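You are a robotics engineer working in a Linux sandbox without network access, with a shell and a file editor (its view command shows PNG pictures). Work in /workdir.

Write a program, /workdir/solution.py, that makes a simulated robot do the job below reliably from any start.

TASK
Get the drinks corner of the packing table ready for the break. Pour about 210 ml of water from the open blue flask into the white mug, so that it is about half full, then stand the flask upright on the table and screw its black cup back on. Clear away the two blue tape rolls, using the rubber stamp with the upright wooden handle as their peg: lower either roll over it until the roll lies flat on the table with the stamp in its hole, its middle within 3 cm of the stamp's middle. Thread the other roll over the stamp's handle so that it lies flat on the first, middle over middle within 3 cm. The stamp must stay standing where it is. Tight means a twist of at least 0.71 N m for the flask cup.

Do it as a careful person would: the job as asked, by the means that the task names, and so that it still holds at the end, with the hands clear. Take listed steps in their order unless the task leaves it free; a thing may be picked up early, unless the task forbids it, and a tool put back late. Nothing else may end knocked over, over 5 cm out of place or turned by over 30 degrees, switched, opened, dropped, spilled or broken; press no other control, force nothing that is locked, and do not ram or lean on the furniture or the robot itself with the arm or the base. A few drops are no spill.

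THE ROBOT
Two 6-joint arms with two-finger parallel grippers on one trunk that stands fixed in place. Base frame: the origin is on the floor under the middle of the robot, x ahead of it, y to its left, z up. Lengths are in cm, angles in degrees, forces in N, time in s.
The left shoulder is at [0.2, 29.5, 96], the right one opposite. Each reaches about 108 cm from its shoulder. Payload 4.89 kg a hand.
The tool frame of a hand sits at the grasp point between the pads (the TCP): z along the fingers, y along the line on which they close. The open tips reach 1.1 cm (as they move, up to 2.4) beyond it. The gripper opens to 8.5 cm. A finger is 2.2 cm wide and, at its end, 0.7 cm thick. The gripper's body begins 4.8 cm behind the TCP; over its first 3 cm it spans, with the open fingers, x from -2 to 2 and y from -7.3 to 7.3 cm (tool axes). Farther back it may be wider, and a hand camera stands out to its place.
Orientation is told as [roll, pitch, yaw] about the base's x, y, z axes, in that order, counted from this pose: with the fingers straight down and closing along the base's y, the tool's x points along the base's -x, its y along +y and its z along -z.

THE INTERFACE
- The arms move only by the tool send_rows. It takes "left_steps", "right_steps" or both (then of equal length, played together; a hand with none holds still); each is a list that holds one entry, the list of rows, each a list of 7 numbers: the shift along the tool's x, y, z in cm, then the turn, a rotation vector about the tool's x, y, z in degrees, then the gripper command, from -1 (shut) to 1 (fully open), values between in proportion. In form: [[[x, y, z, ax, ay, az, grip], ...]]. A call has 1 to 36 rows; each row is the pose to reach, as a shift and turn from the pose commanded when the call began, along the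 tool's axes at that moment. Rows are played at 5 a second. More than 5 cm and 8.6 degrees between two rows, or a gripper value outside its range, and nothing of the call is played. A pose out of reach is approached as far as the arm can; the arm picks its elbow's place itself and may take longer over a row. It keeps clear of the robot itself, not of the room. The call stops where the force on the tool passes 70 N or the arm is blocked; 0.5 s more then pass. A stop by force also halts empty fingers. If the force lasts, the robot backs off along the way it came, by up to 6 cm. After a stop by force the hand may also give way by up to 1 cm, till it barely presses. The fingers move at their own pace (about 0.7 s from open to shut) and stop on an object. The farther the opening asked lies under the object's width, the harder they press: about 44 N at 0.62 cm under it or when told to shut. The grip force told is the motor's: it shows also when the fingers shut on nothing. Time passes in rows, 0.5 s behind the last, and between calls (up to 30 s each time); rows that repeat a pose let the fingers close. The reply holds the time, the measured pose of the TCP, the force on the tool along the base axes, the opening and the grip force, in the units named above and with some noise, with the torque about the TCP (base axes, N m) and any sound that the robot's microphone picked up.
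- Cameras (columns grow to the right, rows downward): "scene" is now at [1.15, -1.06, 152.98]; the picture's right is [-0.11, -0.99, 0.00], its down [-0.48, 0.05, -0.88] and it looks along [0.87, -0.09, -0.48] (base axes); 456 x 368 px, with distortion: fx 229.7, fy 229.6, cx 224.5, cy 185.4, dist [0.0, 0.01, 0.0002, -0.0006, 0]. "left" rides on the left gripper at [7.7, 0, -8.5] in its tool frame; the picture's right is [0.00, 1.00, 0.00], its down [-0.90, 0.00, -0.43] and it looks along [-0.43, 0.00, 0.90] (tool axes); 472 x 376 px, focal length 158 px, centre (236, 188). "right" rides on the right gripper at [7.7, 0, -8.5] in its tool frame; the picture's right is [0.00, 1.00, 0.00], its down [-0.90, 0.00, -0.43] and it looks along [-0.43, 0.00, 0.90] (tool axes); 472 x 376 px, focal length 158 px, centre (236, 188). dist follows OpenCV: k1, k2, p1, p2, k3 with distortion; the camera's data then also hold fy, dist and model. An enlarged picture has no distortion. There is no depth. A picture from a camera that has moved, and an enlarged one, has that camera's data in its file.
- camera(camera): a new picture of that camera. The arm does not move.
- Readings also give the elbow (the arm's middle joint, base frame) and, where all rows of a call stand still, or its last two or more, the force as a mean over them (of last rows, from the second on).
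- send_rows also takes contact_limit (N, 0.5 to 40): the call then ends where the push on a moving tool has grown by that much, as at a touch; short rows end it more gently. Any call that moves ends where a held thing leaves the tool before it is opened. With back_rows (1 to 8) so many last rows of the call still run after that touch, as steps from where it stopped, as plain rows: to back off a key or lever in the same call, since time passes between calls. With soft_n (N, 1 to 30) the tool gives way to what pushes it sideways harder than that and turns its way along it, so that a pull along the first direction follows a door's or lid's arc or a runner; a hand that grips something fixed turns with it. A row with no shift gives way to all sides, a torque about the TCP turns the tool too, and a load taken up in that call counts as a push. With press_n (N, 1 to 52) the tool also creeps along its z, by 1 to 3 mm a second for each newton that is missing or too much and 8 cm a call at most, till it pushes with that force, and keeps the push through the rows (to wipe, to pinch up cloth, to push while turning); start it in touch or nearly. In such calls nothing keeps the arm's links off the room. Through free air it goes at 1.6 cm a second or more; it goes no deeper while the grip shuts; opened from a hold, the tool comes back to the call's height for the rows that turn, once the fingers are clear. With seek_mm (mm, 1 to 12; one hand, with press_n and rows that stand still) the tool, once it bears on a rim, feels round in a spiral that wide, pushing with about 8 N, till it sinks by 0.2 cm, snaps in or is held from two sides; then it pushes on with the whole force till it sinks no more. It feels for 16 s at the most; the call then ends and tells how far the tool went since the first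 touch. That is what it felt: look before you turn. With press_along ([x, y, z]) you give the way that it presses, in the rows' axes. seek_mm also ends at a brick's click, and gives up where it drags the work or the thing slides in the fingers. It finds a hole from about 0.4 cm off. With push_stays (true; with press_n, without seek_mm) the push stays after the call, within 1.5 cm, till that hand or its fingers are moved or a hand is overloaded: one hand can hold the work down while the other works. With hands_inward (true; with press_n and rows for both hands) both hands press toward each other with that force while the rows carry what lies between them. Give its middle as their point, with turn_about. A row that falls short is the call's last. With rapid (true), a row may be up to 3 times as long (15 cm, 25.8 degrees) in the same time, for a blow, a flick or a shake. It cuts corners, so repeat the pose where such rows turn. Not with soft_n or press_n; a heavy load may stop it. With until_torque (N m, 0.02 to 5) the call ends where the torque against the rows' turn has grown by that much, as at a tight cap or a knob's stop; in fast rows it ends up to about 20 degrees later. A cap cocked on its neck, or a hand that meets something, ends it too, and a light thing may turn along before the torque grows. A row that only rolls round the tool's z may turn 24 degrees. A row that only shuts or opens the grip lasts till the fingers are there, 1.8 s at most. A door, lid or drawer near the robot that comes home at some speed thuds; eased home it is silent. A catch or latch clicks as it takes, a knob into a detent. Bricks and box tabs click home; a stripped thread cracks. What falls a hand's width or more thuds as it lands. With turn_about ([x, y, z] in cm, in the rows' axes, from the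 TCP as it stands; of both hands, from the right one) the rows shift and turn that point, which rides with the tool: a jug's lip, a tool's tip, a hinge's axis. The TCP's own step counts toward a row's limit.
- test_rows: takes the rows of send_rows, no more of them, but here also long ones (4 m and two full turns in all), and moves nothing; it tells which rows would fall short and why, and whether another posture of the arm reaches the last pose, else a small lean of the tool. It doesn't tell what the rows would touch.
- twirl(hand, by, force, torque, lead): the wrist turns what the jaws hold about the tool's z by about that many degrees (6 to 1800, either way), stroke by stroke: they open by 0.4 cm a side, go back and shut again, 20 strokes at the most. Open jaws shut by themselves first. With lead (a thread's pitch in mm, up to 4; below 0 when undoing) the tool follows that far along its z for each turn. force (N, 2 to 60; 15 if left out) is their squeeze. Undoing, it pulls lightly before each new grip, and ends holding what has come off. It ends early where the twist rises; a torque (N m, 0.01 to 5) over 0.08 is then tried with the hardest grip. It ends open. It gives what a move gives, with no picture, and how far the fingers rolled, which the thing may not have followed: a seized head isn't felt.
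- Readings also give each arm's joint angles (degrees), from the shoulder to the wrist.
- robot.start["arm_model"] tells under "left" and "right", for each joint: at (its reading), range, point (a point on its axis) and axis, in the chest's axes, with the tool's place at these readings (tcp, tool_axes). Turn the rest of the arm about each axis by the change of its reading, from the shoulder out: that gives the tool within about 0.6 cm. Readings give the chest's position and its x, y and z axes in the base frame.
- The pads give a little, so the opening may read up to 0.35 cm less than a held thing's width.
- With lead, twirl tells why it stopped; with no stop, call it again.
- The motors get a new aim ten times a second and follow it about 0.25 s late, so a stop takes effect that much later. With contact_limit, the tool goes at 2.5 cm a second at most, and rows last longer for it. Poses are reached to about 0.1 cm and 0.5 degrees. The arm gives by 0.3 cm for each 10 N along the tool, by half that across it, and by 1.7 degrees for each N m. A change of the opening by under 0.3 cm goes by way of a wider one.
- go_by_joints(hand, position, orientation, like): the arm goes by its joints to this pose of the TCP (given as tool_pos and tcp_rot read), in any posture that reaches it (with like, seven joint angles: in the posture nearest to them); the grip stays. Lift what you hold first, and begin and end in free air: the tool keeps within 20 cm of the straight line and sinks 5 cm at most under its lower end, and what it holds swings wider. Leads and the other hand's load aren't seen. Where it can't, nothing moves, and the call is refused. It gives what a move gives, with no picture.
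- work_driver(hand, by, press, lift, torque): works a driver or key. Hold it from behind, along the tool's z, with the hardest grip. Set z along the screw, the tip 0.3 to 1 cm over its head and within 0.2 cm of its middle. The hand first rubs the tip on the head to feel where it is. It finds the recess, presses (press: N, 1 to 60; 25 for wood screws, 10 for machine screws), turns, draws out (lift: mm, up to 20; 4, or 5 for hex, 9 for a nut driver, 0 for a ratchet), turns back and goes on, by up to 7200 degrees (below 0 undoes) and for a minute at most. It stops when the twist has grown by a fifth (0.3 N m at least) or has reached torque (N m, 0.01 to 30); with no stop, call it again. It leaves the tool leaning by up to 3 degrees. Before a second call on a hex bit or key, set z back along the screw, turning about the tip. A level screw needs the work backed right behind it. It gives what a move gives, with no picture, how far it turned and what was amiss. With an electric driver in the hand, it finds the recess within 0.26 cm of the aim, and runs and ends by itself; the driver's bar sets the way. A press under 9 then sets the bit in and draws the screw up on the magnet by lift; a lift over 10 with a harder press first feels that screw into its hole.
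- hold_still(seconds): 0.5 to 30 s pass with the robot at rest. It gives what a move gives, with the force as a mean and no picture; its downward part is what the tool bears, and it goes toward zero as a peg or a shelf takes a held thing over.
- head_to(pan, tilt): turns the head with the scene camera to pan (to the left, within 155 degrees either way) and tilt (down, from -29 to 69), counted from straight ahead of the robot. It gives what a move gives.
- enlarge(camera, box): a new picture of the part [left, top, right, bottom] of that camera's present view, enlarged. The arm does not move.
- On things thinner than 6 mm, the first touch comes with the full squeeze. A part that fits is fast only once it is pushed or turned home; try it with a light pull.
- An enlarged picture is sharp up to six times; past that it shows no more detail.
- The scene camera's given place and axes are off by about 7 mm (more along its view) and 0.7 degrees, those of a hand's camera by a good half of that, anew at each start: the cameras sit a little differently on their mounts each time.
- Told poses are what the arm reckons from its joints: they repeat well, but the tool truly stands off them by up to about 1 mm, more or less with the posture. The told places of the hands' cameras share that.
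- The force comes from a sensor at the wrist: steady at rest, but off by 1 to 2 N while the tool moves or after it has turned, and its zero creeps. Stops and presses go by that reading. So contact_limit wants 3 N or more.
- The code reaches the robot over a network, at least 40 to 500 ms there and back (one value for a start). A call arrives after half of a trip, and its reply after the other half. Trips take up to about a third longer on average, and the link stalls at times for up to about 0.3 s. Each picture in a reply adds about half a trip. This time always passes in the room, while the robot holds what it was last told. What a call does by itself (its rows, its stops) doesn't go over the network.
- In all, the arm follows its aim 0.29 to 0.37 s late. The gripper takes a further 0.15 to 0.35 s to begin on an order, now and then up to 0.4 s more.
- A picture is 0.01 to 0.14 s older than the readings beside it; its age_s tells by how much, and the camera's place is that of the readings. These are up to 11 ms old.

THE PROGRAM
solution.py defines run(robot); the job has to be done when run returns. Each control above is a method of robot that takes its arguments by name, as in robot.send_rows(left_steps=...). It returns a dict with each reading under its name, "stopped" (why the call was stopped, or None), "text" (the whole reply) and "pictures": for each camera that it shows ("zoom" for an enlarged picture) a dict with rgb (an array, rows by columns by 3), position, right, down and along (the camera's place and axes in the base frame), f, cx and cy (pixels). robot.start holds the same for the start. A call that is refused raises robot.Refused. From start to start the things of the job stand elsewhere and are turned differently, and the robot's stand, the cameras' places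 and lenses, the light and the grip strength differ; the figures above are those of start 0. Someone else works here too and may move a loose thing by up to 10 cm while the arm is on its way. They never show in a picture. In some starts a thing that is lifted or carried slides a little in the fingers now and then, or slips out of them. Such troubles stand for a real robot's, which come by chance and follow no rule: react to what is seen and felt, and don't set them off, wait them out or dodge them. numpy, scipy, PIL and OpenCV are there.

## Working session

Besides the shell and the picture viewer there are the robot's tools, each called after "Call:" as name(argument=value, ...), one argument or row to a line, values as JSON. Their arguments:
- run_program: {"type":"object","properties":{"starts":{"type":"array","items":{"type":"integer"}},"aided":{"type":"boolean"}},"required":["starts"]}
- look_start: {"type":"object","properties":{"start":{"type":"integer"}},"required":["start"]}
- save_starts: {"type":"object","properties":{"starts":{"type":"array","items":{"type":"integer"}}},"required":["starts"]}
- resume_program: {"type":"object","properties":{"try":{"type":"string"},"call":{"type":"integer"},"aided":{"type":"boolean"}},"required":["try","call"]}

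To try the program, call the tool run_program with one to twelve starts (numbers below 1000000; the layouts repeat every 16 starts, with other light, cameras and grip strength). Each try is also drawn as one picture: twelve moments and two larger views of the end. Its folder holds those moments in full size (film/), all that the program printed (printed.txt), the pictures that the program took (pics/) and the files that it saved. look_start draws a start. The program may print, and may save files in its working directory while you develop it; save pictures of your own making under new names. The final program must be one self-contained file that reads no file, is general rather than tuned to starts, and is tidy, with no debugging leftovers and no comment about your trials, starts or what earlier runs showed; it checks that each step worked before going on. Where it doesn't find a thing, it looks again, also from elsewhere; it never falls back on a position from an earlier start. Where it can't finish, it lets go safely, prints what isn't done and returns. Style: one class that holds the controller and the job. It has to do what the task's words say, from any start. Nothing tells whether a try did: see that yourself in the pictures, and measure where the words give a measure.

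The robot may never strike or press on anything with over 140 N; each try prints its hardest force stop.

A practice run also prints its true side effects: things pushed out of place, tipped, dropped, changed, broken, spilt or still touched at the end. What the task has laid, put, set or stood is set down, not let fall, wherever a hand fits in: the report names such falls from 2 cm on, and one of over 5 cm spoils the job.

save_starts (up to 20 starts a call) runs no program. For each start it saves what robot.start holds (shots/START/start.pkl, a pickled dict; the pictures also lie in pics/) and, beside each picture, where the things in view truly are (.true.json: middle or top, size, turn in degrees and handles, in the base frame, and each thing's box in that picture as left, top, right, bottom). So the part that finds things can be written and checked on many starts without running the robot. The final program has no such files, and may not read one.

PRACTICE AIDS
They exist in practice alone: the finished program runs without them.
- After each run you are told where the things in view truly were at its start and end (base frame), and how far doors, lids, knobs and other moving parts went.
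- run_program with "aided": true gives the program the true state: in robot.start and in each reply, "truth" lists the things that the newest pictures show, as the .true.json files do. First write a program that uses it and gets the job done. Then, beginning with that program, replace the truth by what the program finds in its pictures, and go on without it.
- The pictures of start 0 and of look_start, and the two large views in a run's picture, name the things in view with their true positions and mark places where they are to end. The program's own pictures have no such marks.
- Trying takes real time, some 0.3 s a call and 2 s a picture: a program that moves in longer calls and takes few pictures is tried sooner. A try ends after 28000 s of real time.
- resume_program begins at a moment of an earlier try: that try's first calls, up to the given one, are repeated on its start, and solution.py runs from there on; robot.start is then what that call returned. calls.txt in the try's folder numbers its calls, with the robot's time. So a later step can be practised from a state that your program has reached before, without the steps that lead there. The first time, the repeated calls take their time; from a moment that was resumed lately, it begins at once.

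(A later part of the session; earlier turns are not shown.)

```bash
cd /workdir && ls dev && cat dev/p1.py && cat dev/p2.py
```

```text
__pycache__
build.sh
core.py
lib0.py
measure.py
mktruth.py
mont.py
off.py
p1.py
p2.py
p3.py
p4.py
p5.py
t1.py
t2.py
tags.py
truth.json
"""Pours water from the flask into the mug, closes the flask and stacks two tape rolls over the stamp.

Lengths are in cm and angles in degrees. A pose is a 4 x 4 matrix; that of a thing sits at the middle of its foot.
"""
import heapq
from itertools import product
from types import SimpleNamespace

import cv2
import numpy as np
from numpy.linalg import inv, norm
from scipy import ndimage
from scipy.spatial.transform import Rotation

HANDS = ("left", "right")
ROLLS = ("roll 1", "roll 2")
THINGS = ("flask", "cup", "mug", "stamp") + ROLLS
UP = np.array([0.0, 0.0, 1.0])

# The robot.
UPPER_ARM, FOREARM, WRIST_INSET, WRIST_LINK, TOOL_LENGTH = 42.5, 39.2, 13.4, 10.0, 24.2
HAND_CAMERA = np.array([7.7, 0.0, -8.5])
OPEN = 8.5

# The workplace: the part of the table that is searched, and the room left to what else stands there.
TABLE_HEIGHT = 90.0
AREA_X, AREA_Y = (48.0, 108.0), (-60.0, 60.0)
FREE_DEPTH = 41.0
CLUTTER_HEIGHT = 9.0
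SIDE_LIMIT = 74.0

# The things: radius and height of the room each takes, and the mug's inside.
SIZE = {"flask": (3.8, 26.5), "cup": (3.7, 6.6), "mug": (7.4, 8.0), "stamp": (3.0, 7.9), "roll": (5.6, 2.5)}
FLASK_HEIGHT, LIP_RADIUS = 25.3, 2.6
CUP_SEAT = 19.9
MUG_BORE, MUG_FLOOR = 4.0, 0.3

# How far a fit may shift and turn a thing from its guess, along and about the thing's own axes.
STANDING = (5.0, 5.0, 0.02, 0.01, 0.01, 20.0)
UNCALIBRATED = (5.0, 5.0, 1.0, 0.5, 0.5, 20.0)
LOOSE = (1.0, 1.0, 1.0, 8.0, 8.0, 0.01)

# The job.
WATER_ML = 210.0
TIGHT_NM = 0.71
SIDE_TILT = 62.0
CUP_GRIP = 4.8
ROLL_TILT, ROLL_OPENING, ROLL_HOVER = 45.0, 4.2, 12.0
ROLL_TURNS = (0, 180)


def frame(shift=(0, 0, 0), turn=(0, 0, 0)):
    """The pose with this position and rotation vector."""
    pose = np.eye(4)
    pose[:3, :3] = cv2.Rodrigues(np.radians(np.asarray(turn, float)))[0]
    pose[:3, 3] = shift
    return pose


def turn_of(pose):
    return Rotation.from_matrix(pose[:3, :3]).as_rotvec(degrees=True)


def lean_of(pose):
    return np.degrees(np.arccos(np.clip(pose[2, 2], -1, 1)))


def carried(pose, points):
    return np.asarray(points) @ pose[:3, :3].T + pose[:3, 3]


def apart(one, other):
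    return norm(one[:3, 3] - other[:3, 3])


def bearing(vector):
    return np.degrees(np.arctan2(vector[1], vector[0]))


def heading(azimuth, elevation=0.0):
    a, e = np.radians([azimuth, elevation])
    return np.array([np.cos(a) * np.cos(e), np.sin(a) * np.cos(e), np.sin(e)])


def hand_pose(position, azimuth, tilt=0.0, roll=0.0):
    """A tool pose whose fingers are tilted from straight down toward the azimuth."""
    return frame(position, UP * azimuth) @ frame(turn=(0, 180 - tilt, 0)) @ frame(turn=UP * roll)


def lathe(*profile, count=72):
    """Points on the rings of a profile of (height, radius) pairs."""
    angle = np.linspace(0, 2 * np.pi, count, endpoint=False)
    return np.vstack([np.c_[r * np.cos(angle), r * np.sin(angle), np.full(count, z)] for z, r in profile])


# How each thing looks: its colour and its convex parts, as a solid, a hole or a thin line of that colour.
SOLID, HOLE, LINE = 1, -1, 0
STAMP_BLOCK = np.vstack([lathe((0.42, 0.2), (1.8, 0.2), count=12) + (x, y, 0)
                         for x, y in product((-2.55, 2.55), (-1.16, 1.16))])
LOOKS = {
    "flask": ("blue", [(lathe((1.3, 3.7), (19.2, 3.7)), SOLID), (lathe((19.0, 2.64), (25.2, 2.64)), SOLID)]),
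    "cup": ("black", [(lathe((0.0, 3.7), (1.7, 3.6), (6.0, 3.37), (6.3, 3.17), (6.6, 2.75)), SOLID)]),
    "mug": ("navy", [(lathe((7.8, 4.28)), LINE)]),
    "stamp": ("wood", [(STAMP_BLOCK, SOLID), (lathe((3.8, 0.76), (6.6, 1.55), (7.7, 1.14)), SOLID)]),
    "roll": ("blue", [(lathe((0.0, 5.55), (2.5, 5.55)), SOLID), (lathe((2.5, 4.15)), HOLE)]),
}


def kind_of(name):
    return name.split()[0]


class DrinksCorner:
    """The controller and the job. A step that cannot be done raises RuntimeError."""

    def __init__(self, robot):
        self.robot = robot
        self.state = robot.start
        chest = np.array(self.state["chest position"])
        self.base = {hand: chest + self.state["arm_model"][hand]["point"][0] for hand in HANDS}
        self.opening = {hand: OPEN for hand in HANDS}
        self.mount = {camera: np.eye(4) for camera in HANDS + ("scene",)}
        self.table = TABLE_HEIGHT
        self.front = AREA_X[0]
        self.clutter = None
        self.things = {}
        self.held = {}
        self.settled = set()
        self.water = 0.0
        self.closed = False

    # ---------------------------------------------------------------- the arms and the room they need

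    def tool(self, hand):
        pose = frame(self.state[hand + "_tool_pos"])
        turn = Rotation.from_euler("xyz", self.state[hand + "_tcp_rot"], degrees=True)
        pose[:3, :3] = turn.as_matrix() @ np.diag([-1.0, 1.0, -1.0])
        return pose

    def home(self, hand):
        """A resting pose out of the head's view of the table."""
        return hand_pose(self.base[hand] + (29, 8 * np.sign(self.base[hand][1]), 34), 0)

    def arm_balls(self, hand, poses):
        """Which tool poses the arm reaches with room to spare, and balls (x, y, z, radius) covering it in each."""
        base, inward = self.base[hand], -np.sign(self.base[hand][1])
        tool_x, tool_z = poses[:, :3, 0], poses[:, :3, 2]
        wrist = poses[:, :3, 3] - TOOL_LENGTH * tool_z - base
        radius = np.maximum(norm(wrist[:, :2], axis=1), WRIST_INSET)
        azimuth = np.arctan2(wrist[:, 1], wrist[:, 0]) - inward * np.arcsin(WRIST_INSET / radius)
        ahead = np.c_[np.cos(azimuth), np.sin(azimuth), np.zeros(len(poses))]
        side = np.cross(UP, ahead)
        link = np.cross(tool_z, side)
        wrist_bend = norm(link, axis=1)
        link /= wrist_bend[:, None] + 1e-9
        knee = wrist - WRIST_LINK * link
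        end = knee - inward * WRIST_INSET * side
        span = norm(end, axis=1)
        rise = np.arctan2(end[:, 2], (end * ahead).sum(1))
        rise += np.arccos(np.clip((UPPER_ARM ** 2 + span ** 2 - FOREARM ** 2) / (2 * UPPER_ARM * span), -1, 1))
        elbow = UPPER_ARM * (np.cos(rise)[:, None] * ahead + np.sin(rise)[:, None] * UP)
        reached = ((span < UPPER_ARM + FOREARM - 1.2) & ((end * ahead).sum(1) > 8) & (span > 20)
                   & (wrist_bend > 0.4) & ((tool_x * link).sum(1) < np.cos(np.radians(10)))
                   & ((link * ahead).sum(1) > -0.2))
        joints = [(wrist - 5 * link, 4.4), (knee - 1.5 * link, 5.4), (elbow + inward * 7 * side, 6.5),
                  (elbow + inward * 14 * side, 7.5)]
        joints += [(knee + share * (end - knee), 4.8) for share in (0.35, 0.7, 1.05)]
        joints += [(end + share * (elbow - end), 4.6 + 1.8 * share) for share in np.linspace(0.14, 1, 7)]
        return reached, np.stack([np.c_[base + at, np.full(len(poses), r)] for at, r in joints], axis=1)

    @staticmethod
    def hand_balls(opening, load):
        """Balls covering the gripper, its camera and its load, in the tool frame."""
        half = opening / 2
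        tip = np.sqrt(5.75 ** 2 - (half - 0.57) ** 2) - 3.3
        balls = [(0, 0, z, 4.4) for z in (-10, -13.5, -17, -21)]
        balls += [(0, 0, -25.5, 5.4), (8.3, 0, -9.8, 2.2), (5.5, 0, -10, 1.5)]
        for side in (-1, 1):
            balls += [(0, side * (half + 0.2), tip - 1.0, 1.1), (0, side * (half + 0.5), tip - 2.8, 1.3),
                      (0, side * (half + 1.6), tip - 4.8, 1.8), (0, side * (half / 2 + 3.6), -5.4, 1.8),
                      (0, side * 5.2, -7.8, 1.9)]
        if load:
            cover = {"flask": [(0, 0, z, 4.0) for z in (3, 6.5, 10, 13.5, 17)] + [(0, 0, 23, 3.1)],
                     "cup": [(0, 0, 3.3, 4.6)],
                     "roll": [(*at, 1.6) for at in lathe((1.25, 4.3), count=10)]}[kind_of(load.name)]
            balls += [(*carried(load.pose, ball[:3]), ball[3]) for ball in cover]
        return np.array(balls)

    def body(self, hand, poses, opening=None, load=None):
        """Which poses can be taken, and the balls of arm, hand and load in each; grip and load default to now."""
        poses = np.asarray(poses)
        reached, arm = self.arm_balls(hand, poses)
        over_table = arm[..., 0] + arm[..., 3] > self.front - 2
        reached &= ~(over_table & (arm[..., 2] - arm[..., 3] < self.table + 1.5)).any(1)
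        local = self.hand_balls(opening or self.state[hand + "_opening"], load or self.held.get(hand))
        balls = np.tile(local, (len(poses), 1, 1))
        balls[..., :3] = np.einsum("nij,mj->nmi", poses[:, :3, :3], local[:, :3]) + poses[:, None, :3, 3]
        return reached, np.concatenate([arm, balls], axis=1)

    def other_arm(self, hand):
        other = HANDS[hand == "left"]
        return self.body(other, [self.tool(other)])[1][0]

    @staticmethod
    def gap_to_block(balls, beside, top):
        above = balls[..., 2] - top
        outside = np.hypot(np.maximum(beside, 0), np.maximum(above, 0))
        return outside + np.minimum(np.maximum(beside, above), 0) - balls[..., 3]

    def gap_to_thing(self, balls, name, pose):
        radius, height = SIZE[kind_of(name)]
        middle = carried(pose, UP * height / 2)
        return self.gap_to_block(balls, norm(balls[..., :2] - middle[:2], axis=-1) - radius, middle[2] + height / 2)

    def gap_to_things(self, balls, ignore=()):
        skipped = set(ignore) | {load.name for load in self.held.values()}
        gaps = [self.gap_to_thing(balls, name, pose) for name, pose in self.things.items() if name not in skipped]
        return np.min(gaps + [np.full(balls.shape[:-1], 99.0)], axis=0)

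    def gap_to_room(self, balls):
        """The gap to the side wall, the tall things along the back of the table and the clutter on it."""
        behind = np.maximum(self.front + FREE_DEPTH - balls[..., 0], self.table + 14 - balls[..., 2])
        gap = np.minimum(behind, SIDE_LIMIT + balls[..., 1]) - balls[..., 3]
        if self.clutter is None:
            return gap
        cells = [balls[..., 0] - AREA_X[0], balls[..., 1] - AREA_Y[0]]
        beside = ndimage.map_coordinates(self.clutter, cells, order=1, mode="nearest")
        return np.minimum(gap, self.gap_to_block(balls, beside, self.table + CLUTTER_HEIGHT))

    @staticmethod
    def gap_to_balls(balls, others):
        at, to = balls[..., :3], others[:, :3]
        squares = (at ** 2).sum(-1)[..., None] + (to ** 2).sum(-1) - 2 * at @ to.T
        return (np.sqrt(np.abs(squares)) - others[:, 3]).min(-1) - balls[..., 3]

    def clearance(self, hand, poses, ignore=(), others=None, **grip):
        """The least gap round the arm in each pose; far below zero for a pose out of reach."""
        reached, balls = self.body(hand, poses, **grip)
        gap = np.minimum(self.gap_to_things(balls, ignore), self.gap_to_room(balls))
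        if others is not None:
            gap = np.minimum(gap, self.gap_to_balls(balls, others) - 1)
        return np.where(reached, gap.min(1), -99.0)

    @staticmethod
    def sight_lines(eye, points):
        """Balls of no size strung from each point toward the eye."""
        share = np.linspace(0, 1, 40)[:, None] ** 2
        along = points[..., None, :] + share * (eye - points)[..., None, :]
        return np.concatenate([along, np.zeros_like(along[..., :1])], axis=-1)

    # ---------------------------------------------------------------- moving

    @staticmethod
    def line(start, goal, step=4.0, swing=7.5):
        """Rows from start to goal that set off and arrive gently."""
        shift, turn = goal[:3, 3] - start[:3, 3], turn_of(inv(start) @ goal)
        length = max(norm(shift) / step, norm(turn) / swing)
        pace = np.r_[0.25, 0.6, np.ones(int(np.ceil(length - 1.7))), 0.6, 0.25] if length > 0.7 else np.ones(2)
        return [frame(shift * share) @ start @ frame(turn=turn * share) for share in np.cumsum(pace) / pace.sum()]

    def play(self, hand, poses, **options):
        """Takes the tool through the poses; returns why it stopped early, or None."""
        grip = 2 * self.opening[hand] / OPEN - 1
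        for first in range(0, len(poses), 36):
            steps = inv(self.tool(hand)) @ np.array(poses[first:first + 36])
            rows = [np.r_[step[:3, 3], turn_of(step), grip].tolist() for step in steps]
            self.state = self.robot.send_rows(**{hand + "_steps": [rows]}, **options)
            if self.state["stopped"]:
                return self.state["stopped"]
        return None

    def move(self, hand, goal, step=2.0, **options):
        return self.play(hand, self.line(self.tool(hand), goal, step, 5.0), **options)

    def set_grip(self, hand, opening):
        """Opens or shuts the fingers and returns the width that they come to."""
        self.opening[hand] = opening
        self.play(hand, [self.tool(hand)] * 3)
        return self.state[hand + "_opening"]

    def route(self, hand, goal):
        """Rows to the goal that keep clear of everything, by way of raised and drawn-back poses; or None."""
        start, others = self.tool(hand), self.other_arm(hand)
        nodes = [start, goal] + ([] if hand in self.held else [self.home(hand)])
        halfway = frame((goal[:3, 3] - start[:3, 3]) / 2) @ start @ frame(turn=turn_of(inv(start) @ goal) / 2)
        for pose in (start, halfway, goal):
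            outward = bearing(pose[:3, 3] - self.base[hand])
            for rise, back in product((0, 7, 14, 24, 34), (0, 10, 24)):
                if pose[2, 3] + rise < self.table + 62:
                    nodes.append(frame(UP * rise - back * heading(outward)) @ pose)
            if hand not in self.held:
                lookout = self.base[hand] + 52 * heading(outward) + 34 * UP
                nodes += [hand_pose(lookout, outward, 15, roll) for roll in (-90, 0, 90)]
        ends = self.clearance(hand, [start, goal], others=others)

        def free(one, other):
            poses = np.array(self.line(nodes[one], nodes[other], 2.0, 5.0))
            from_ends = norm(poses[:, None, :3, 3] - np.array([start[:3, 3], goal[:3, 3]]), axis=2)
            eased = np.where(ends > -50, ends - 0.4 + 0.15 * from_ends, np.where(from_ends < 4, ends, 3.0))
            return (self.clearance(hand, poses, others=others) >= np.minimum(eased.min(1), 3.0)).all()

        def effort(one, other):
            return apart(nodes[one], nodes[other]) + 12 * norm(nodes[one][:3, :3] - nodes[other][:3, :3])

        queue, seen = [(0.0, 0.0, [0])], set()
        while queue:
            _, cost, chain = heapq.heappop(queue)
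            if chain[-1] in seen or (len(chain) > 1 and not free(*chain[-2:])):
                continue
            if chain[-1] == 1:
                step = 3.0 if hand in self.held else 4.2
                return [pose for a, b in zip(chain, chain[1:]) for pose in self.line(nodes[a], nodes[b], step)]
            seen.add(chain[-1])
            for node in set(range(len(nodes))) - seen:
                so_far = cost + effort(chain[-1], node) + 5
                heapq.heappush(queue, (so_far + effort(node, 1), so_far, chain + [node]))
        return None

    def travel(self, hand, goal):
        if np.allclose(self.tool(hand), goal, atol=0.15):
            return
        rows = self.route(hand, goal)
        if rows is None:
            raise RuntimeError(f"the {hand} arm finds no clear way")
        stopped = self.play(hand, rows)
        if stopped or apart(self.tool(hand), goal) > 2:
            raise RuntimeError(f"the {hand} arm did not get through ({stopped or 'it fell short'})")

    def park(self, *hands):
        for hand in hands:
            self.travel(hand, self.home(hand))
```

```bash
cd /workdir && cat dev/p3.py
```

```text
    # ---------------------------------------------------------------- pictures and outlines

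    @staticmethod
    def as_view(camera, picture):
        """A picture with its camera's data and a map of how strongly each pixel shows each colour."""
        told = frame(picture["position"])
        told[:3, :3] = np.c_[picture["right"], picture["down"], picture["along"]]
        rgb = cv2.GaussianBlur(picture["rgb"].astype(np.float32), (0, 0), 0.9)
        blue = 2 * (rgb[..., 2] - rgb[..., 0]) / (rgb.sum(2) + 30)
        maps = {"blue": np.maximum(blue, 0), "wood": np.maximum(-blue, 0), "black": -0.6 * np.log(rgb.max(2) + 10),
                "navy": -np.log(rgb[..., 0] + rgb[..., 1] + 20)}
        return SimpleNamespace(camera=camera, told=told, f=picture["f"], rgb=rgb, maps=maps, tiles=None,
                               size=np.array(rgb.shape[1::-1]), centre=np.array([picture["cx"], picture["cy"]]) - 0.5)

    def picture(self, camera):
        return self.as_view(camera, self.robot.camera(camera=camera)["pictures"][camera])

    def close_up(self, view, point, radius):
        """A new, enlarged picture of the ball round a point; None where that is out of view."""
        pixel, depth = self.project(view, point)
        if depth < 3 or not self.within(view, pixel):
            return None
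        slant = norm(point - self.eye(view)[:3, 3]) / depth
        half = view.size * np.clip(radius * slant * view.f / depth / view.size[1], 1 / 12, 1 / 2)
        middle = np.clip(pixel, half, view.size - half)
        box = np.round(np.r_[middle - half, middle + half]).astype(int).tolist()
        return self.as_view(view.camera, self.robot.enlarge(camera=view.camera, box=box)["pictures"]["zoom"])

    def eye(self, view):
        return view.told @ self.mount[view.camera]

    def project(self, view, points):
        local = carried(inv(self.eye(view)), points)
        return local[..., :2] / np.maximum(local[..., 2:], 0.5) * view.f + view.centre, local[..., 2]

    @staticmethod
    def within(view, pixels):
        return ((pixels > 2) & (pixels < view.size - 3)).all(-1)

    @staticmethod
    def sample(image, pixels):
        return ndimage.map_coordinates(image, [pixels[..., 1], pixels[..., 0]], order=1, mode="nearest")

    def outline(self, view, kind, pose):
        """Points of a thing (in its own frame) along its outline, their outward normals in the picture and sorts."""
        parts = []
        for cloud, sort in LOOKS[kind][1]:
            pixels, depth = self.project(view, carried(pose, cloud))
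            hull = cv2.convexHull(pixels.astype(np.float32), returnPoints=False)[:, 0]
            hull = np.r_[hull, hull[0]]
            parts.append((cloud[hull], pixels[hull].astype(np.float32), np.maximum(depth[hull], 0.5), sort))
        spacing = sum(cv2.arcLength(part[1], False) for part in parts) / 140
        found = []
        for cloud, pixels, depth, sort in parts:
            sides = np.diff(pixels, axis=0)
            lengths = norm(sides, axis=1) + 1e-6
            run = np.r_[0, np.cumsum(lengths)]
            at = np.interp(np.arange(0, run[-1] - 1e-3, spacing + 1e-3), run, np.arange(len(run)))
            index, share = at.astype(int), (at % 1)[:, None]
            near, far = (1 - share) / depth[index, None], share / depth[index + 1, None]
            points = (near * cloud[index] + far * cloud[index + 1]) / (near + far)
            normals = sides[index, ::-1] * (1, -1) / lengths[index, None]
            covers = [part[1] for part in parts if part[1] is not pixels and part[3] == sort == SOLID]
            bare = [all(cv2.pointPolygonTest(cover, pixel.tolist(), True) < -2 for cover in covers)
                    for pixel in pixels[index] + share * sides[index]]
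            found.append(np.c_[points, normals, np.full(len(points), sort)][np.array(bare, bool)])
        found = np.vstack(found)
        return found[:, :3], found[:, 3:5], found[:, 5]

    def contrast(self, view, kind, pixels, across, sorts):
        """How well the picture shows the thing's edge at the pixels, probing one step across to either side."""
        image = view.maps[LOOKS[kind][0]]
        inner, outer = self.sample(image, pixels - across), self.sample(image, pixels + across)
        if np.all(sorts == LINE):
            return 1.5 * (self.sample(image, pixels) - np.maximum(inner, outer))
        return (inner - outer) * sorts

    def edges(self, view, kind, pose, reach):
        """The edges within reach of the outline: its points, and the planes through the camera they should lie in."""
        points, normals, sorts = self.outline(view, kind, pose)
        pixels, depth = self.project(view, carried(pose, points))
        shown = self.within(view, pixels) & (depth > 2)
        per_cm = normals * (view.f / np.maximum(depth, 2))[:, None]
        span = np.maximum(reach, 3 / norm(per_cm, axis=1))
        offsets = np.linspace(-1, 1, 61)
        trial = pixels[:, None] + offsets[:, None] * (per_cm * span[:, None])[:, None]
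        across = 1.5 * normals + (0.3 if kind == "mug" else reach / 30) * per_cm
        strength = self.contrast(view, kind, trial, across[:, None], sorts[:, None])
        strength = ndimage.gaussian_filter1d(strength, 2.5 / reach if kind == "mug" else 1, axis=1)
        best = strength.argmax(1)
        good = shown & (strength.max(1) > 0.13) & (abs(offsets[best]) < 1)
        hits = (trial[np.arange(len(best)), best] - view.centre) / view.f
        planes = np.c_[normals, -(normals * hits).sum(1)]
        planes /= norm(planes, axis=1, keepdims=True)
        return points[good], planes[good], max(shown.sum(), 0.5 * len(points), 1)

    @staticmethod
    def robust_step(slopes, misses, spread, scale, so_far=0.0):
        """The change that best removes the misses, heedless of outliers and within the spread allowed."""
        stiffness = (0.1 / np.asarray(spread)) ** 2
        change = np.zeros(slopes.shape[1])
        for width in (3 * scale, 2 * scale, scale, scale, scale):
            weighted = slopes.T / (1 + ((misses + slopes @ change) / width) ** 2) ** 2
            change = -np.linalg.solve(weighted @ slopes + np.diag(stiffness), weighted @ misses + stiffness * so_far)
        return change

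    def fit(self, view, kind, guess, spread, reach=1.2):
        """Fits a thing's outline to a picture. The support is the share of the outline that the picture bears out."""
        change = np.zeros(6)
        pose = guess
        for span in (reach, 0.7 * reach, 0.5, 0.3, 0.2):
            points, planes, expected = self.edges(view, kind, pose, span)
            local = inv(self.eye(view)) @ pose
            normals = planes @ local[:3, :3]
            slopes = np.c_[normals, np.radians(np.cross(points, normals)) * (1, 1, kind == "stamp")]
            misses = (planes * carried(local, points)).sum(1)
            step = self.robust_step(slopes, misses, spread, span / 2.5, change)
            change += step
            pose = pose @ frame(step[:3], step[3:])
        close = abs(misses + slopes @ step) < max(0.1, norm(local[:3, 3]) / view.f)
        return SimpleNamespace(pose=pose, support=close.sum() / expected, view=view,
                               points=points[close], planes=planes[close])

    def search(self, view, kind, guesses, spread):
        """Fits of a kind of thing to its likeliest places within 5 cm of the guesses, the best first."""
        step = 0.35 if kind == "mug" else 0.7
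        shifts = np.array(list(product(np.arange(-4.9, 5, step), np.arange(-4.9, 5, step), [0])))
        peaks = []
        for guess in guesses:
            pixel, depth = self.project(view, carried(guess, UP * SIZE[kind][1] / 2))
            if depth < 4 or (abs(pixel - view.size / 2) > view.size / 2 + 5 * view.f / depth).any():
                continue
            points, normals, sorts = (column[::3] for column in self.outline(view, kind, guess))
            pixels, _ = self.project(view, carried(guess, points) + shifts[:, None])
            strength = self.contrast(view, kind, pixels, normals * 0.55 * view.f / depth, sorts)
            score = (np.clip(strength, -0.2, 0.5) * self.within(view, pixels)).mean(1)
            peaks.append((score.max(), frame(shifts[score.argmax()]) @ guess))
        peaks = sorted(peaks, key=lambda peak: -peak[0])[:6]
        fits = [self.fit(view, kind, pose @ frame(turn=UP * yaw), spread, 0.9) for score, pose in peaks
                if score > 0.08 for yaw in ((0, 60, 120) if kind == "stamp" else (0,))]
        return sorted(fits, key=lambda found: -found.support)
```

```bash
cd /workdir && cat dev/p4.py
```

```text
    # ---------------------------------------------------------------- finding the things

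    def tiles(self, wide):
        """Pictures that together show the table in fair detail."""
        if wide.tiles is None:
            middles = [np.array([74.0, y, self.table + 8]) for y in (-33, 0, 33)]
            wide.tiles = [view for view in (self.close_up(wide, middle, 24) for middle in middles) if view]
            wide.tiles += [wide] * (wide.camera in HANDS)
        return wide.tiles

    def is_own_place(self, name, pose):
        """False where the pose is that of the other roll."""
        return all(apart(pose, self.things[other]) > 2.2 for other in self.things
                   if other != name and kind_of(other) == kind_of(name))

    def confirm(self, name, wide, guess, spread=STANDING, least=0.55):
        """A close look for a thing near a guess; returns the fit, or None."""
        kind = kind_of(name)
        radius, height = SIZE[kind]
        view = self.close_up(wide, carried(guess, UP * height / 2), max(radius, height / 2) + 2.5)
        for found in self.search(view, kind, [guess], spread) if view else []:
            if found.support >= least and self.is_own_place(name, found.pose):
                return found
        return None

    def discover(self, name, wide, spread=STANDING):
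        """Searches the whole table for a thing; returns the fit, or None."""
        places = product(np.arange(AREA_X[0] + 5, AREA_X[1], 9), np.arange(AREA_Y[0] + 5, AREA_Y[1], 9))
        guesses = [frame((x, y, self.table)) for x, y in places]
        fits = [found for view in self.tiles(wide) for found in self.search(view, kind_of(name), guesses, spread)]
        tried = [self.things[other] for other in self.things if other != name and kind_of(other) == kind_of(name)]
        for found in sorted(fits, key=lambda found: -found.support):
            if found.support > 0.4 and len(tried) < 4 and all(apart(found.pose, pose) > 6 for pose in tried):
                tried.append(found.pose)
                found = self.confirm(name, wide, self.upright(found.pose), spread, least=0.66)
                if found:
                    return found
        return None

    def upright(self, pose):
        """The same place and turn, standing on the table."""
        return frame((*pose[:2, 3], self.table), UP * bearing(pose[:, 0]))

    def hidden_share(self, name, wide):
        """How much of a thing the arms and the other things hide from a camera."""
        pose = self.things[name]
        points = carried(pose, self.outline(wide, kind_of(name), pose)[0][::4])
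        lines = self.sight_lines(self.eye(wide)[:3, 3], points)
        gap = self.gap_to_things(lines, ignore=[name])
        for hand in HANDS:
            gap = np.minimum(gap, self.gap_to_balls(lines, self.other_arm(hand)))
        return (gap.min(1) < 0).mean()

    def review(self):
        """The head looks whether any loose thing has been moved; returns the names of those that have."""
        wide, moved = self.picture("scene"), []
        for name in THINGS:
            if name in self.settled or any(load.name == name for load in self.held.values()):
                continue
            known = self.things.get(name)
            found = known is not None and self.confirm(name, wide, known) or self.discover(name, wide)
            if found and (known is None or apart(found.pose, known) > 1.2):
                self.things[name] = found.pose
                moved.append(name)
            elif not found and known is not None and self.hidden_share(name, wide) < 0.1:
                del self.things[name]
                moved.append(name)
        return moved

    def lookouts(self, hand):
        """Takes a hand to three places over the table, turned differently in each, and yields its pictures."""
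        outward = bearing(np.array([72.0, 0.0, 0.0]) - self.base[hand])
        side = np.sign(self.base[hand][1])
        for swing, tilt, roll, lowest in ((20 * side, 15, 75 * side, 22), (0, 20, 0, 34), (-16 * side, 15, -75 * side, 22)):
            above = self.base[hand] * (1, 1, 0) + (68 if swing else 62) * heading(outward + swing) + self.table * UP
            for height in range(lowest if "flask" in self.things else 34, 40, 4):
                pose = hand_pose(above + height * UP, outward + swing, tilt, roll)
                if self.clearance(hand, [pose], others=self.other_arm(hand))[0] > 4:
                    self.travel(hand, pose)
                    self.rest()
                    yield self.picture(hand)
                    break

    def rest(self, seconds=0.5):
        self.state = self.robot.hold_still(seconds=seconds)

    def find(self, *names):
        """Makes sure of where the things are, with the hands' cameras for those that the head does not see."""
        self.park(*HANDS)
        self.review()
        for hand in HANDS:
            if all(name in self.things for name in THINGS):
                break
            for wide in self.lookouts(hand):
                for name in [name for name in THINGS if name not in self.things]:
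                    found = self.discover(name, wide)
                    if found:
                        self.things[name] = found.pose
                if all(name in self.things for name in THINGS):
                    break
            self.park(hand)
        for name in names:
            if name not in self.things:
                raise RuntimeError(f"the {kind_of(name)} is nowhere to be seen standing on the table")

    def survey(self):
        """Finds the things with all cameras, learns from that how the cameras sit, and maps the table."""
        self.park(*HANDS)
        self.state = self.robot.head_to(pan=0, tilt=38)
        self.rest()
        sightings = []

        def note_all(wide):
            for name in THINGS:
                found = (self.confirm(name, wide, self.things[name], UNCALIBRATED, least=0.66)
                         if name in self.things else self.discover(name, wide, UNCALIBRATED))
                if found:
                    self.things[name] = self.upright(found.pose)
                    sightings.append((name, found))

        overview = self.picture("scene")
        note_all(overview)
        self.find_front(overview)
        for hand in HANDS:
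            for wide in self.lookouts(hand):
                note_all(wide)
            self.park(hand)
        self.calibrate(sightings)
        self.find()
        overview = self.picture("scene")
        self.find_front(overview)
        self.map_clutter(overview)

    def calibrate(self, sightings):
        """Adjusts the cameras' mounts, the things' places and the table's height until all sightings agree."""
        cameras = list(self.mount)
        if any(sum(found.view.camera == camera for _, found in sightings) < 3 for camera in cameras):
            raise RuntimeError("too few things were seen to calibrate the cameras")
        spread = np.r_[np.full(6 * len(cameras), 0.15), np.full(2 * len(THINGS), 9.0), 0.05]
        change = np.zeros(len(spread))
        for scale in (1.5, 0.6, 0.3, 0.2):
            all_slopes, all_misses = [], []
            for name, found in sightings:
                eye = self.eye(found.view)
                pose = frame(self.things[name][:3, 3], UP * bearing(found.pose[:, 0]))
                local = carried(inv(eye) @ pose, found.points)
                normals = found.planes @ eye[:3, :3].T
                mount, place = 6 * cameras.index(found.view.camera), 6 * len(cameras) + 2 * THINGS.index(name)
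                slopes = np.zeros((len(local), len(spread)))
                slopes[:, mount:mount + 6] = -np.c_[found.planes, np.radians(np.cross(local, found.planes))]
                slopes[:, [place, place + 1, -1]] = normals
                all_slopes.append(slopes)
                all_misses.append((found.planes * local).sum(1))
            step = self.robust_step(np.vstack(all_slopes), np.concatenate(all_misses), spread, scale, change)
            change += step
            self.table += step[-1]
            for camera, (shift, turn) in zip(cameras, step[:6 * len(cameras)].reshape(-1, 2, 3)):
                self.mount[camera] = self.mount[camera] @ frame(shift, turn)
            for name, shift in zip(THINGS, step[6 * len(cameras):-1].reshape(-1, 2)):
                if name in self.things:
                    self.things[name] = self.upright(frame((*shift, 0)) @ self.things[name])

    def table_colours(self, overview, xs, ys):
        """A grid of points on the table's plane and the colours that the head sees there."""
        points = np.stack(np.broadcast_arrays(xs[:, None], ys, self.table), axis=-1)
        colours = np.zeros(points.shape)
        for view in self.tiles(overview):
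            pixels, _ = self.project(view, points)
            shown = self.within(view, pixels)
            colours[shown] = np.stack([self.sample(view.rgb[..., k], pixels[shown]) for k in range(3)], axis=-1)
        return points, colours

    def find_front(self, overview):
        """Finds the table's front edge: the last long, sharp edge before the things."""
        xs = np.arange(AREA_X[0] - 2, min([pose[0, 3] for pose in self.things.values()] + [72.0]), 0.25)
        _, colours = self.table_colours(overview, xs, np.arange(-30.0, 30.0))
        brightness = np.log(colours.sum(2) + 30)
        jumps = np.median(ndimage.maximum_filter1d(abs(brightness[4:] - brightness[:-4]), 3, axis=0), axis=1)
        self.front = xs[np.flatnonzero(jumps >= min(0.12, jumps.max()))[-1]]

    def map_clutter(self, overview):
        """Maps the distance to whatever colourful stands on the table and is none of the job's things."""
        points, colours = self.table_colours(overview, np.arange(*AREA_X), np.arange(*AREA_Y))
        colourful = np.ptp(colours, axis=2) > 0.53 * (colours.max(2) + 15)
        lines = self.sight_lines(self.eye(overview)[:3, 3], points[colourful])
        colourful[colourful] = self.gap_to_things(lines).min(1) > 1.5
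        patches, count = ndimage.label(ndimage.binary_closing(colourful, np.ones((3, 3))))
        large = [label for label in range(1, count + 1) if ndimage.binary_erosion(patches == label, np.ones((7, 7))).any()]
        if large:
            self.clutter = ndimage.distance_transform_edt(~np.isin(patches, large)) - 0.5

    def water_in_mug(self, view, mug):
        """The millilitres that the tinted water's edge on the mug's far wall stands for; None if there is no edge."""
        eye = carried(inv(mug), self.eye(view)[:3, 3])
        heights = np.arange(MUG_FLOOR + 0.2, 7.2, 0.04)
        wall = np.array([heading(bearing(-eye) + angle) for angle in range(-80, 81, 2)]) * MUG_BORE
        points = wall[:, None] + heights[:, None] * UP
        at_rim = points + (eye - points) * ((7.9 - heights) / (eye[2] - heights))[:, None]
        pixels, _ = self.project(view, carried(mug, points))
        red, green, blue = (np.log(self.sample(view.rgb[..., k], pixels) + 10) for k in range(3))
        shown = (norm(at_rim[..., :2], axis=2) < MUG_BORE - 0.15) & self.within(view, pixels)
        shown &= ~ndimage.binary_dilation(blue - green > 0.3, np.ones((3, 9)))
        tint = ndimage.uniform_filter(green - red - 0.5 * (blue - green) - 0.15 * green, (3, 5))
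        jumps = np.clip(tint[:, :-6] - tint[:, 6:], -0.1, 0.1)
        usable = ndimage.minimum_filter1d(shown, 11, axis=1)[:, 3:-3]
        strength = (jumps * usable).sum(0) / np.maximum(usable.sum(0), 20)
        self.debug_level = strength.max(), heights[strength.argmax() + 3]
        if strength.max() < 0.035:
            return None
        peak = np.maximum(strength - 0.8 * strength.max(), 0) * (abs(np.arange(len(strength)) - strength.argmax()) < 6)
        return np.pi * MUG_BORE ** 2 * (np.average(heights[3:-3], weights=peak) - MUG_FLOOR)
```

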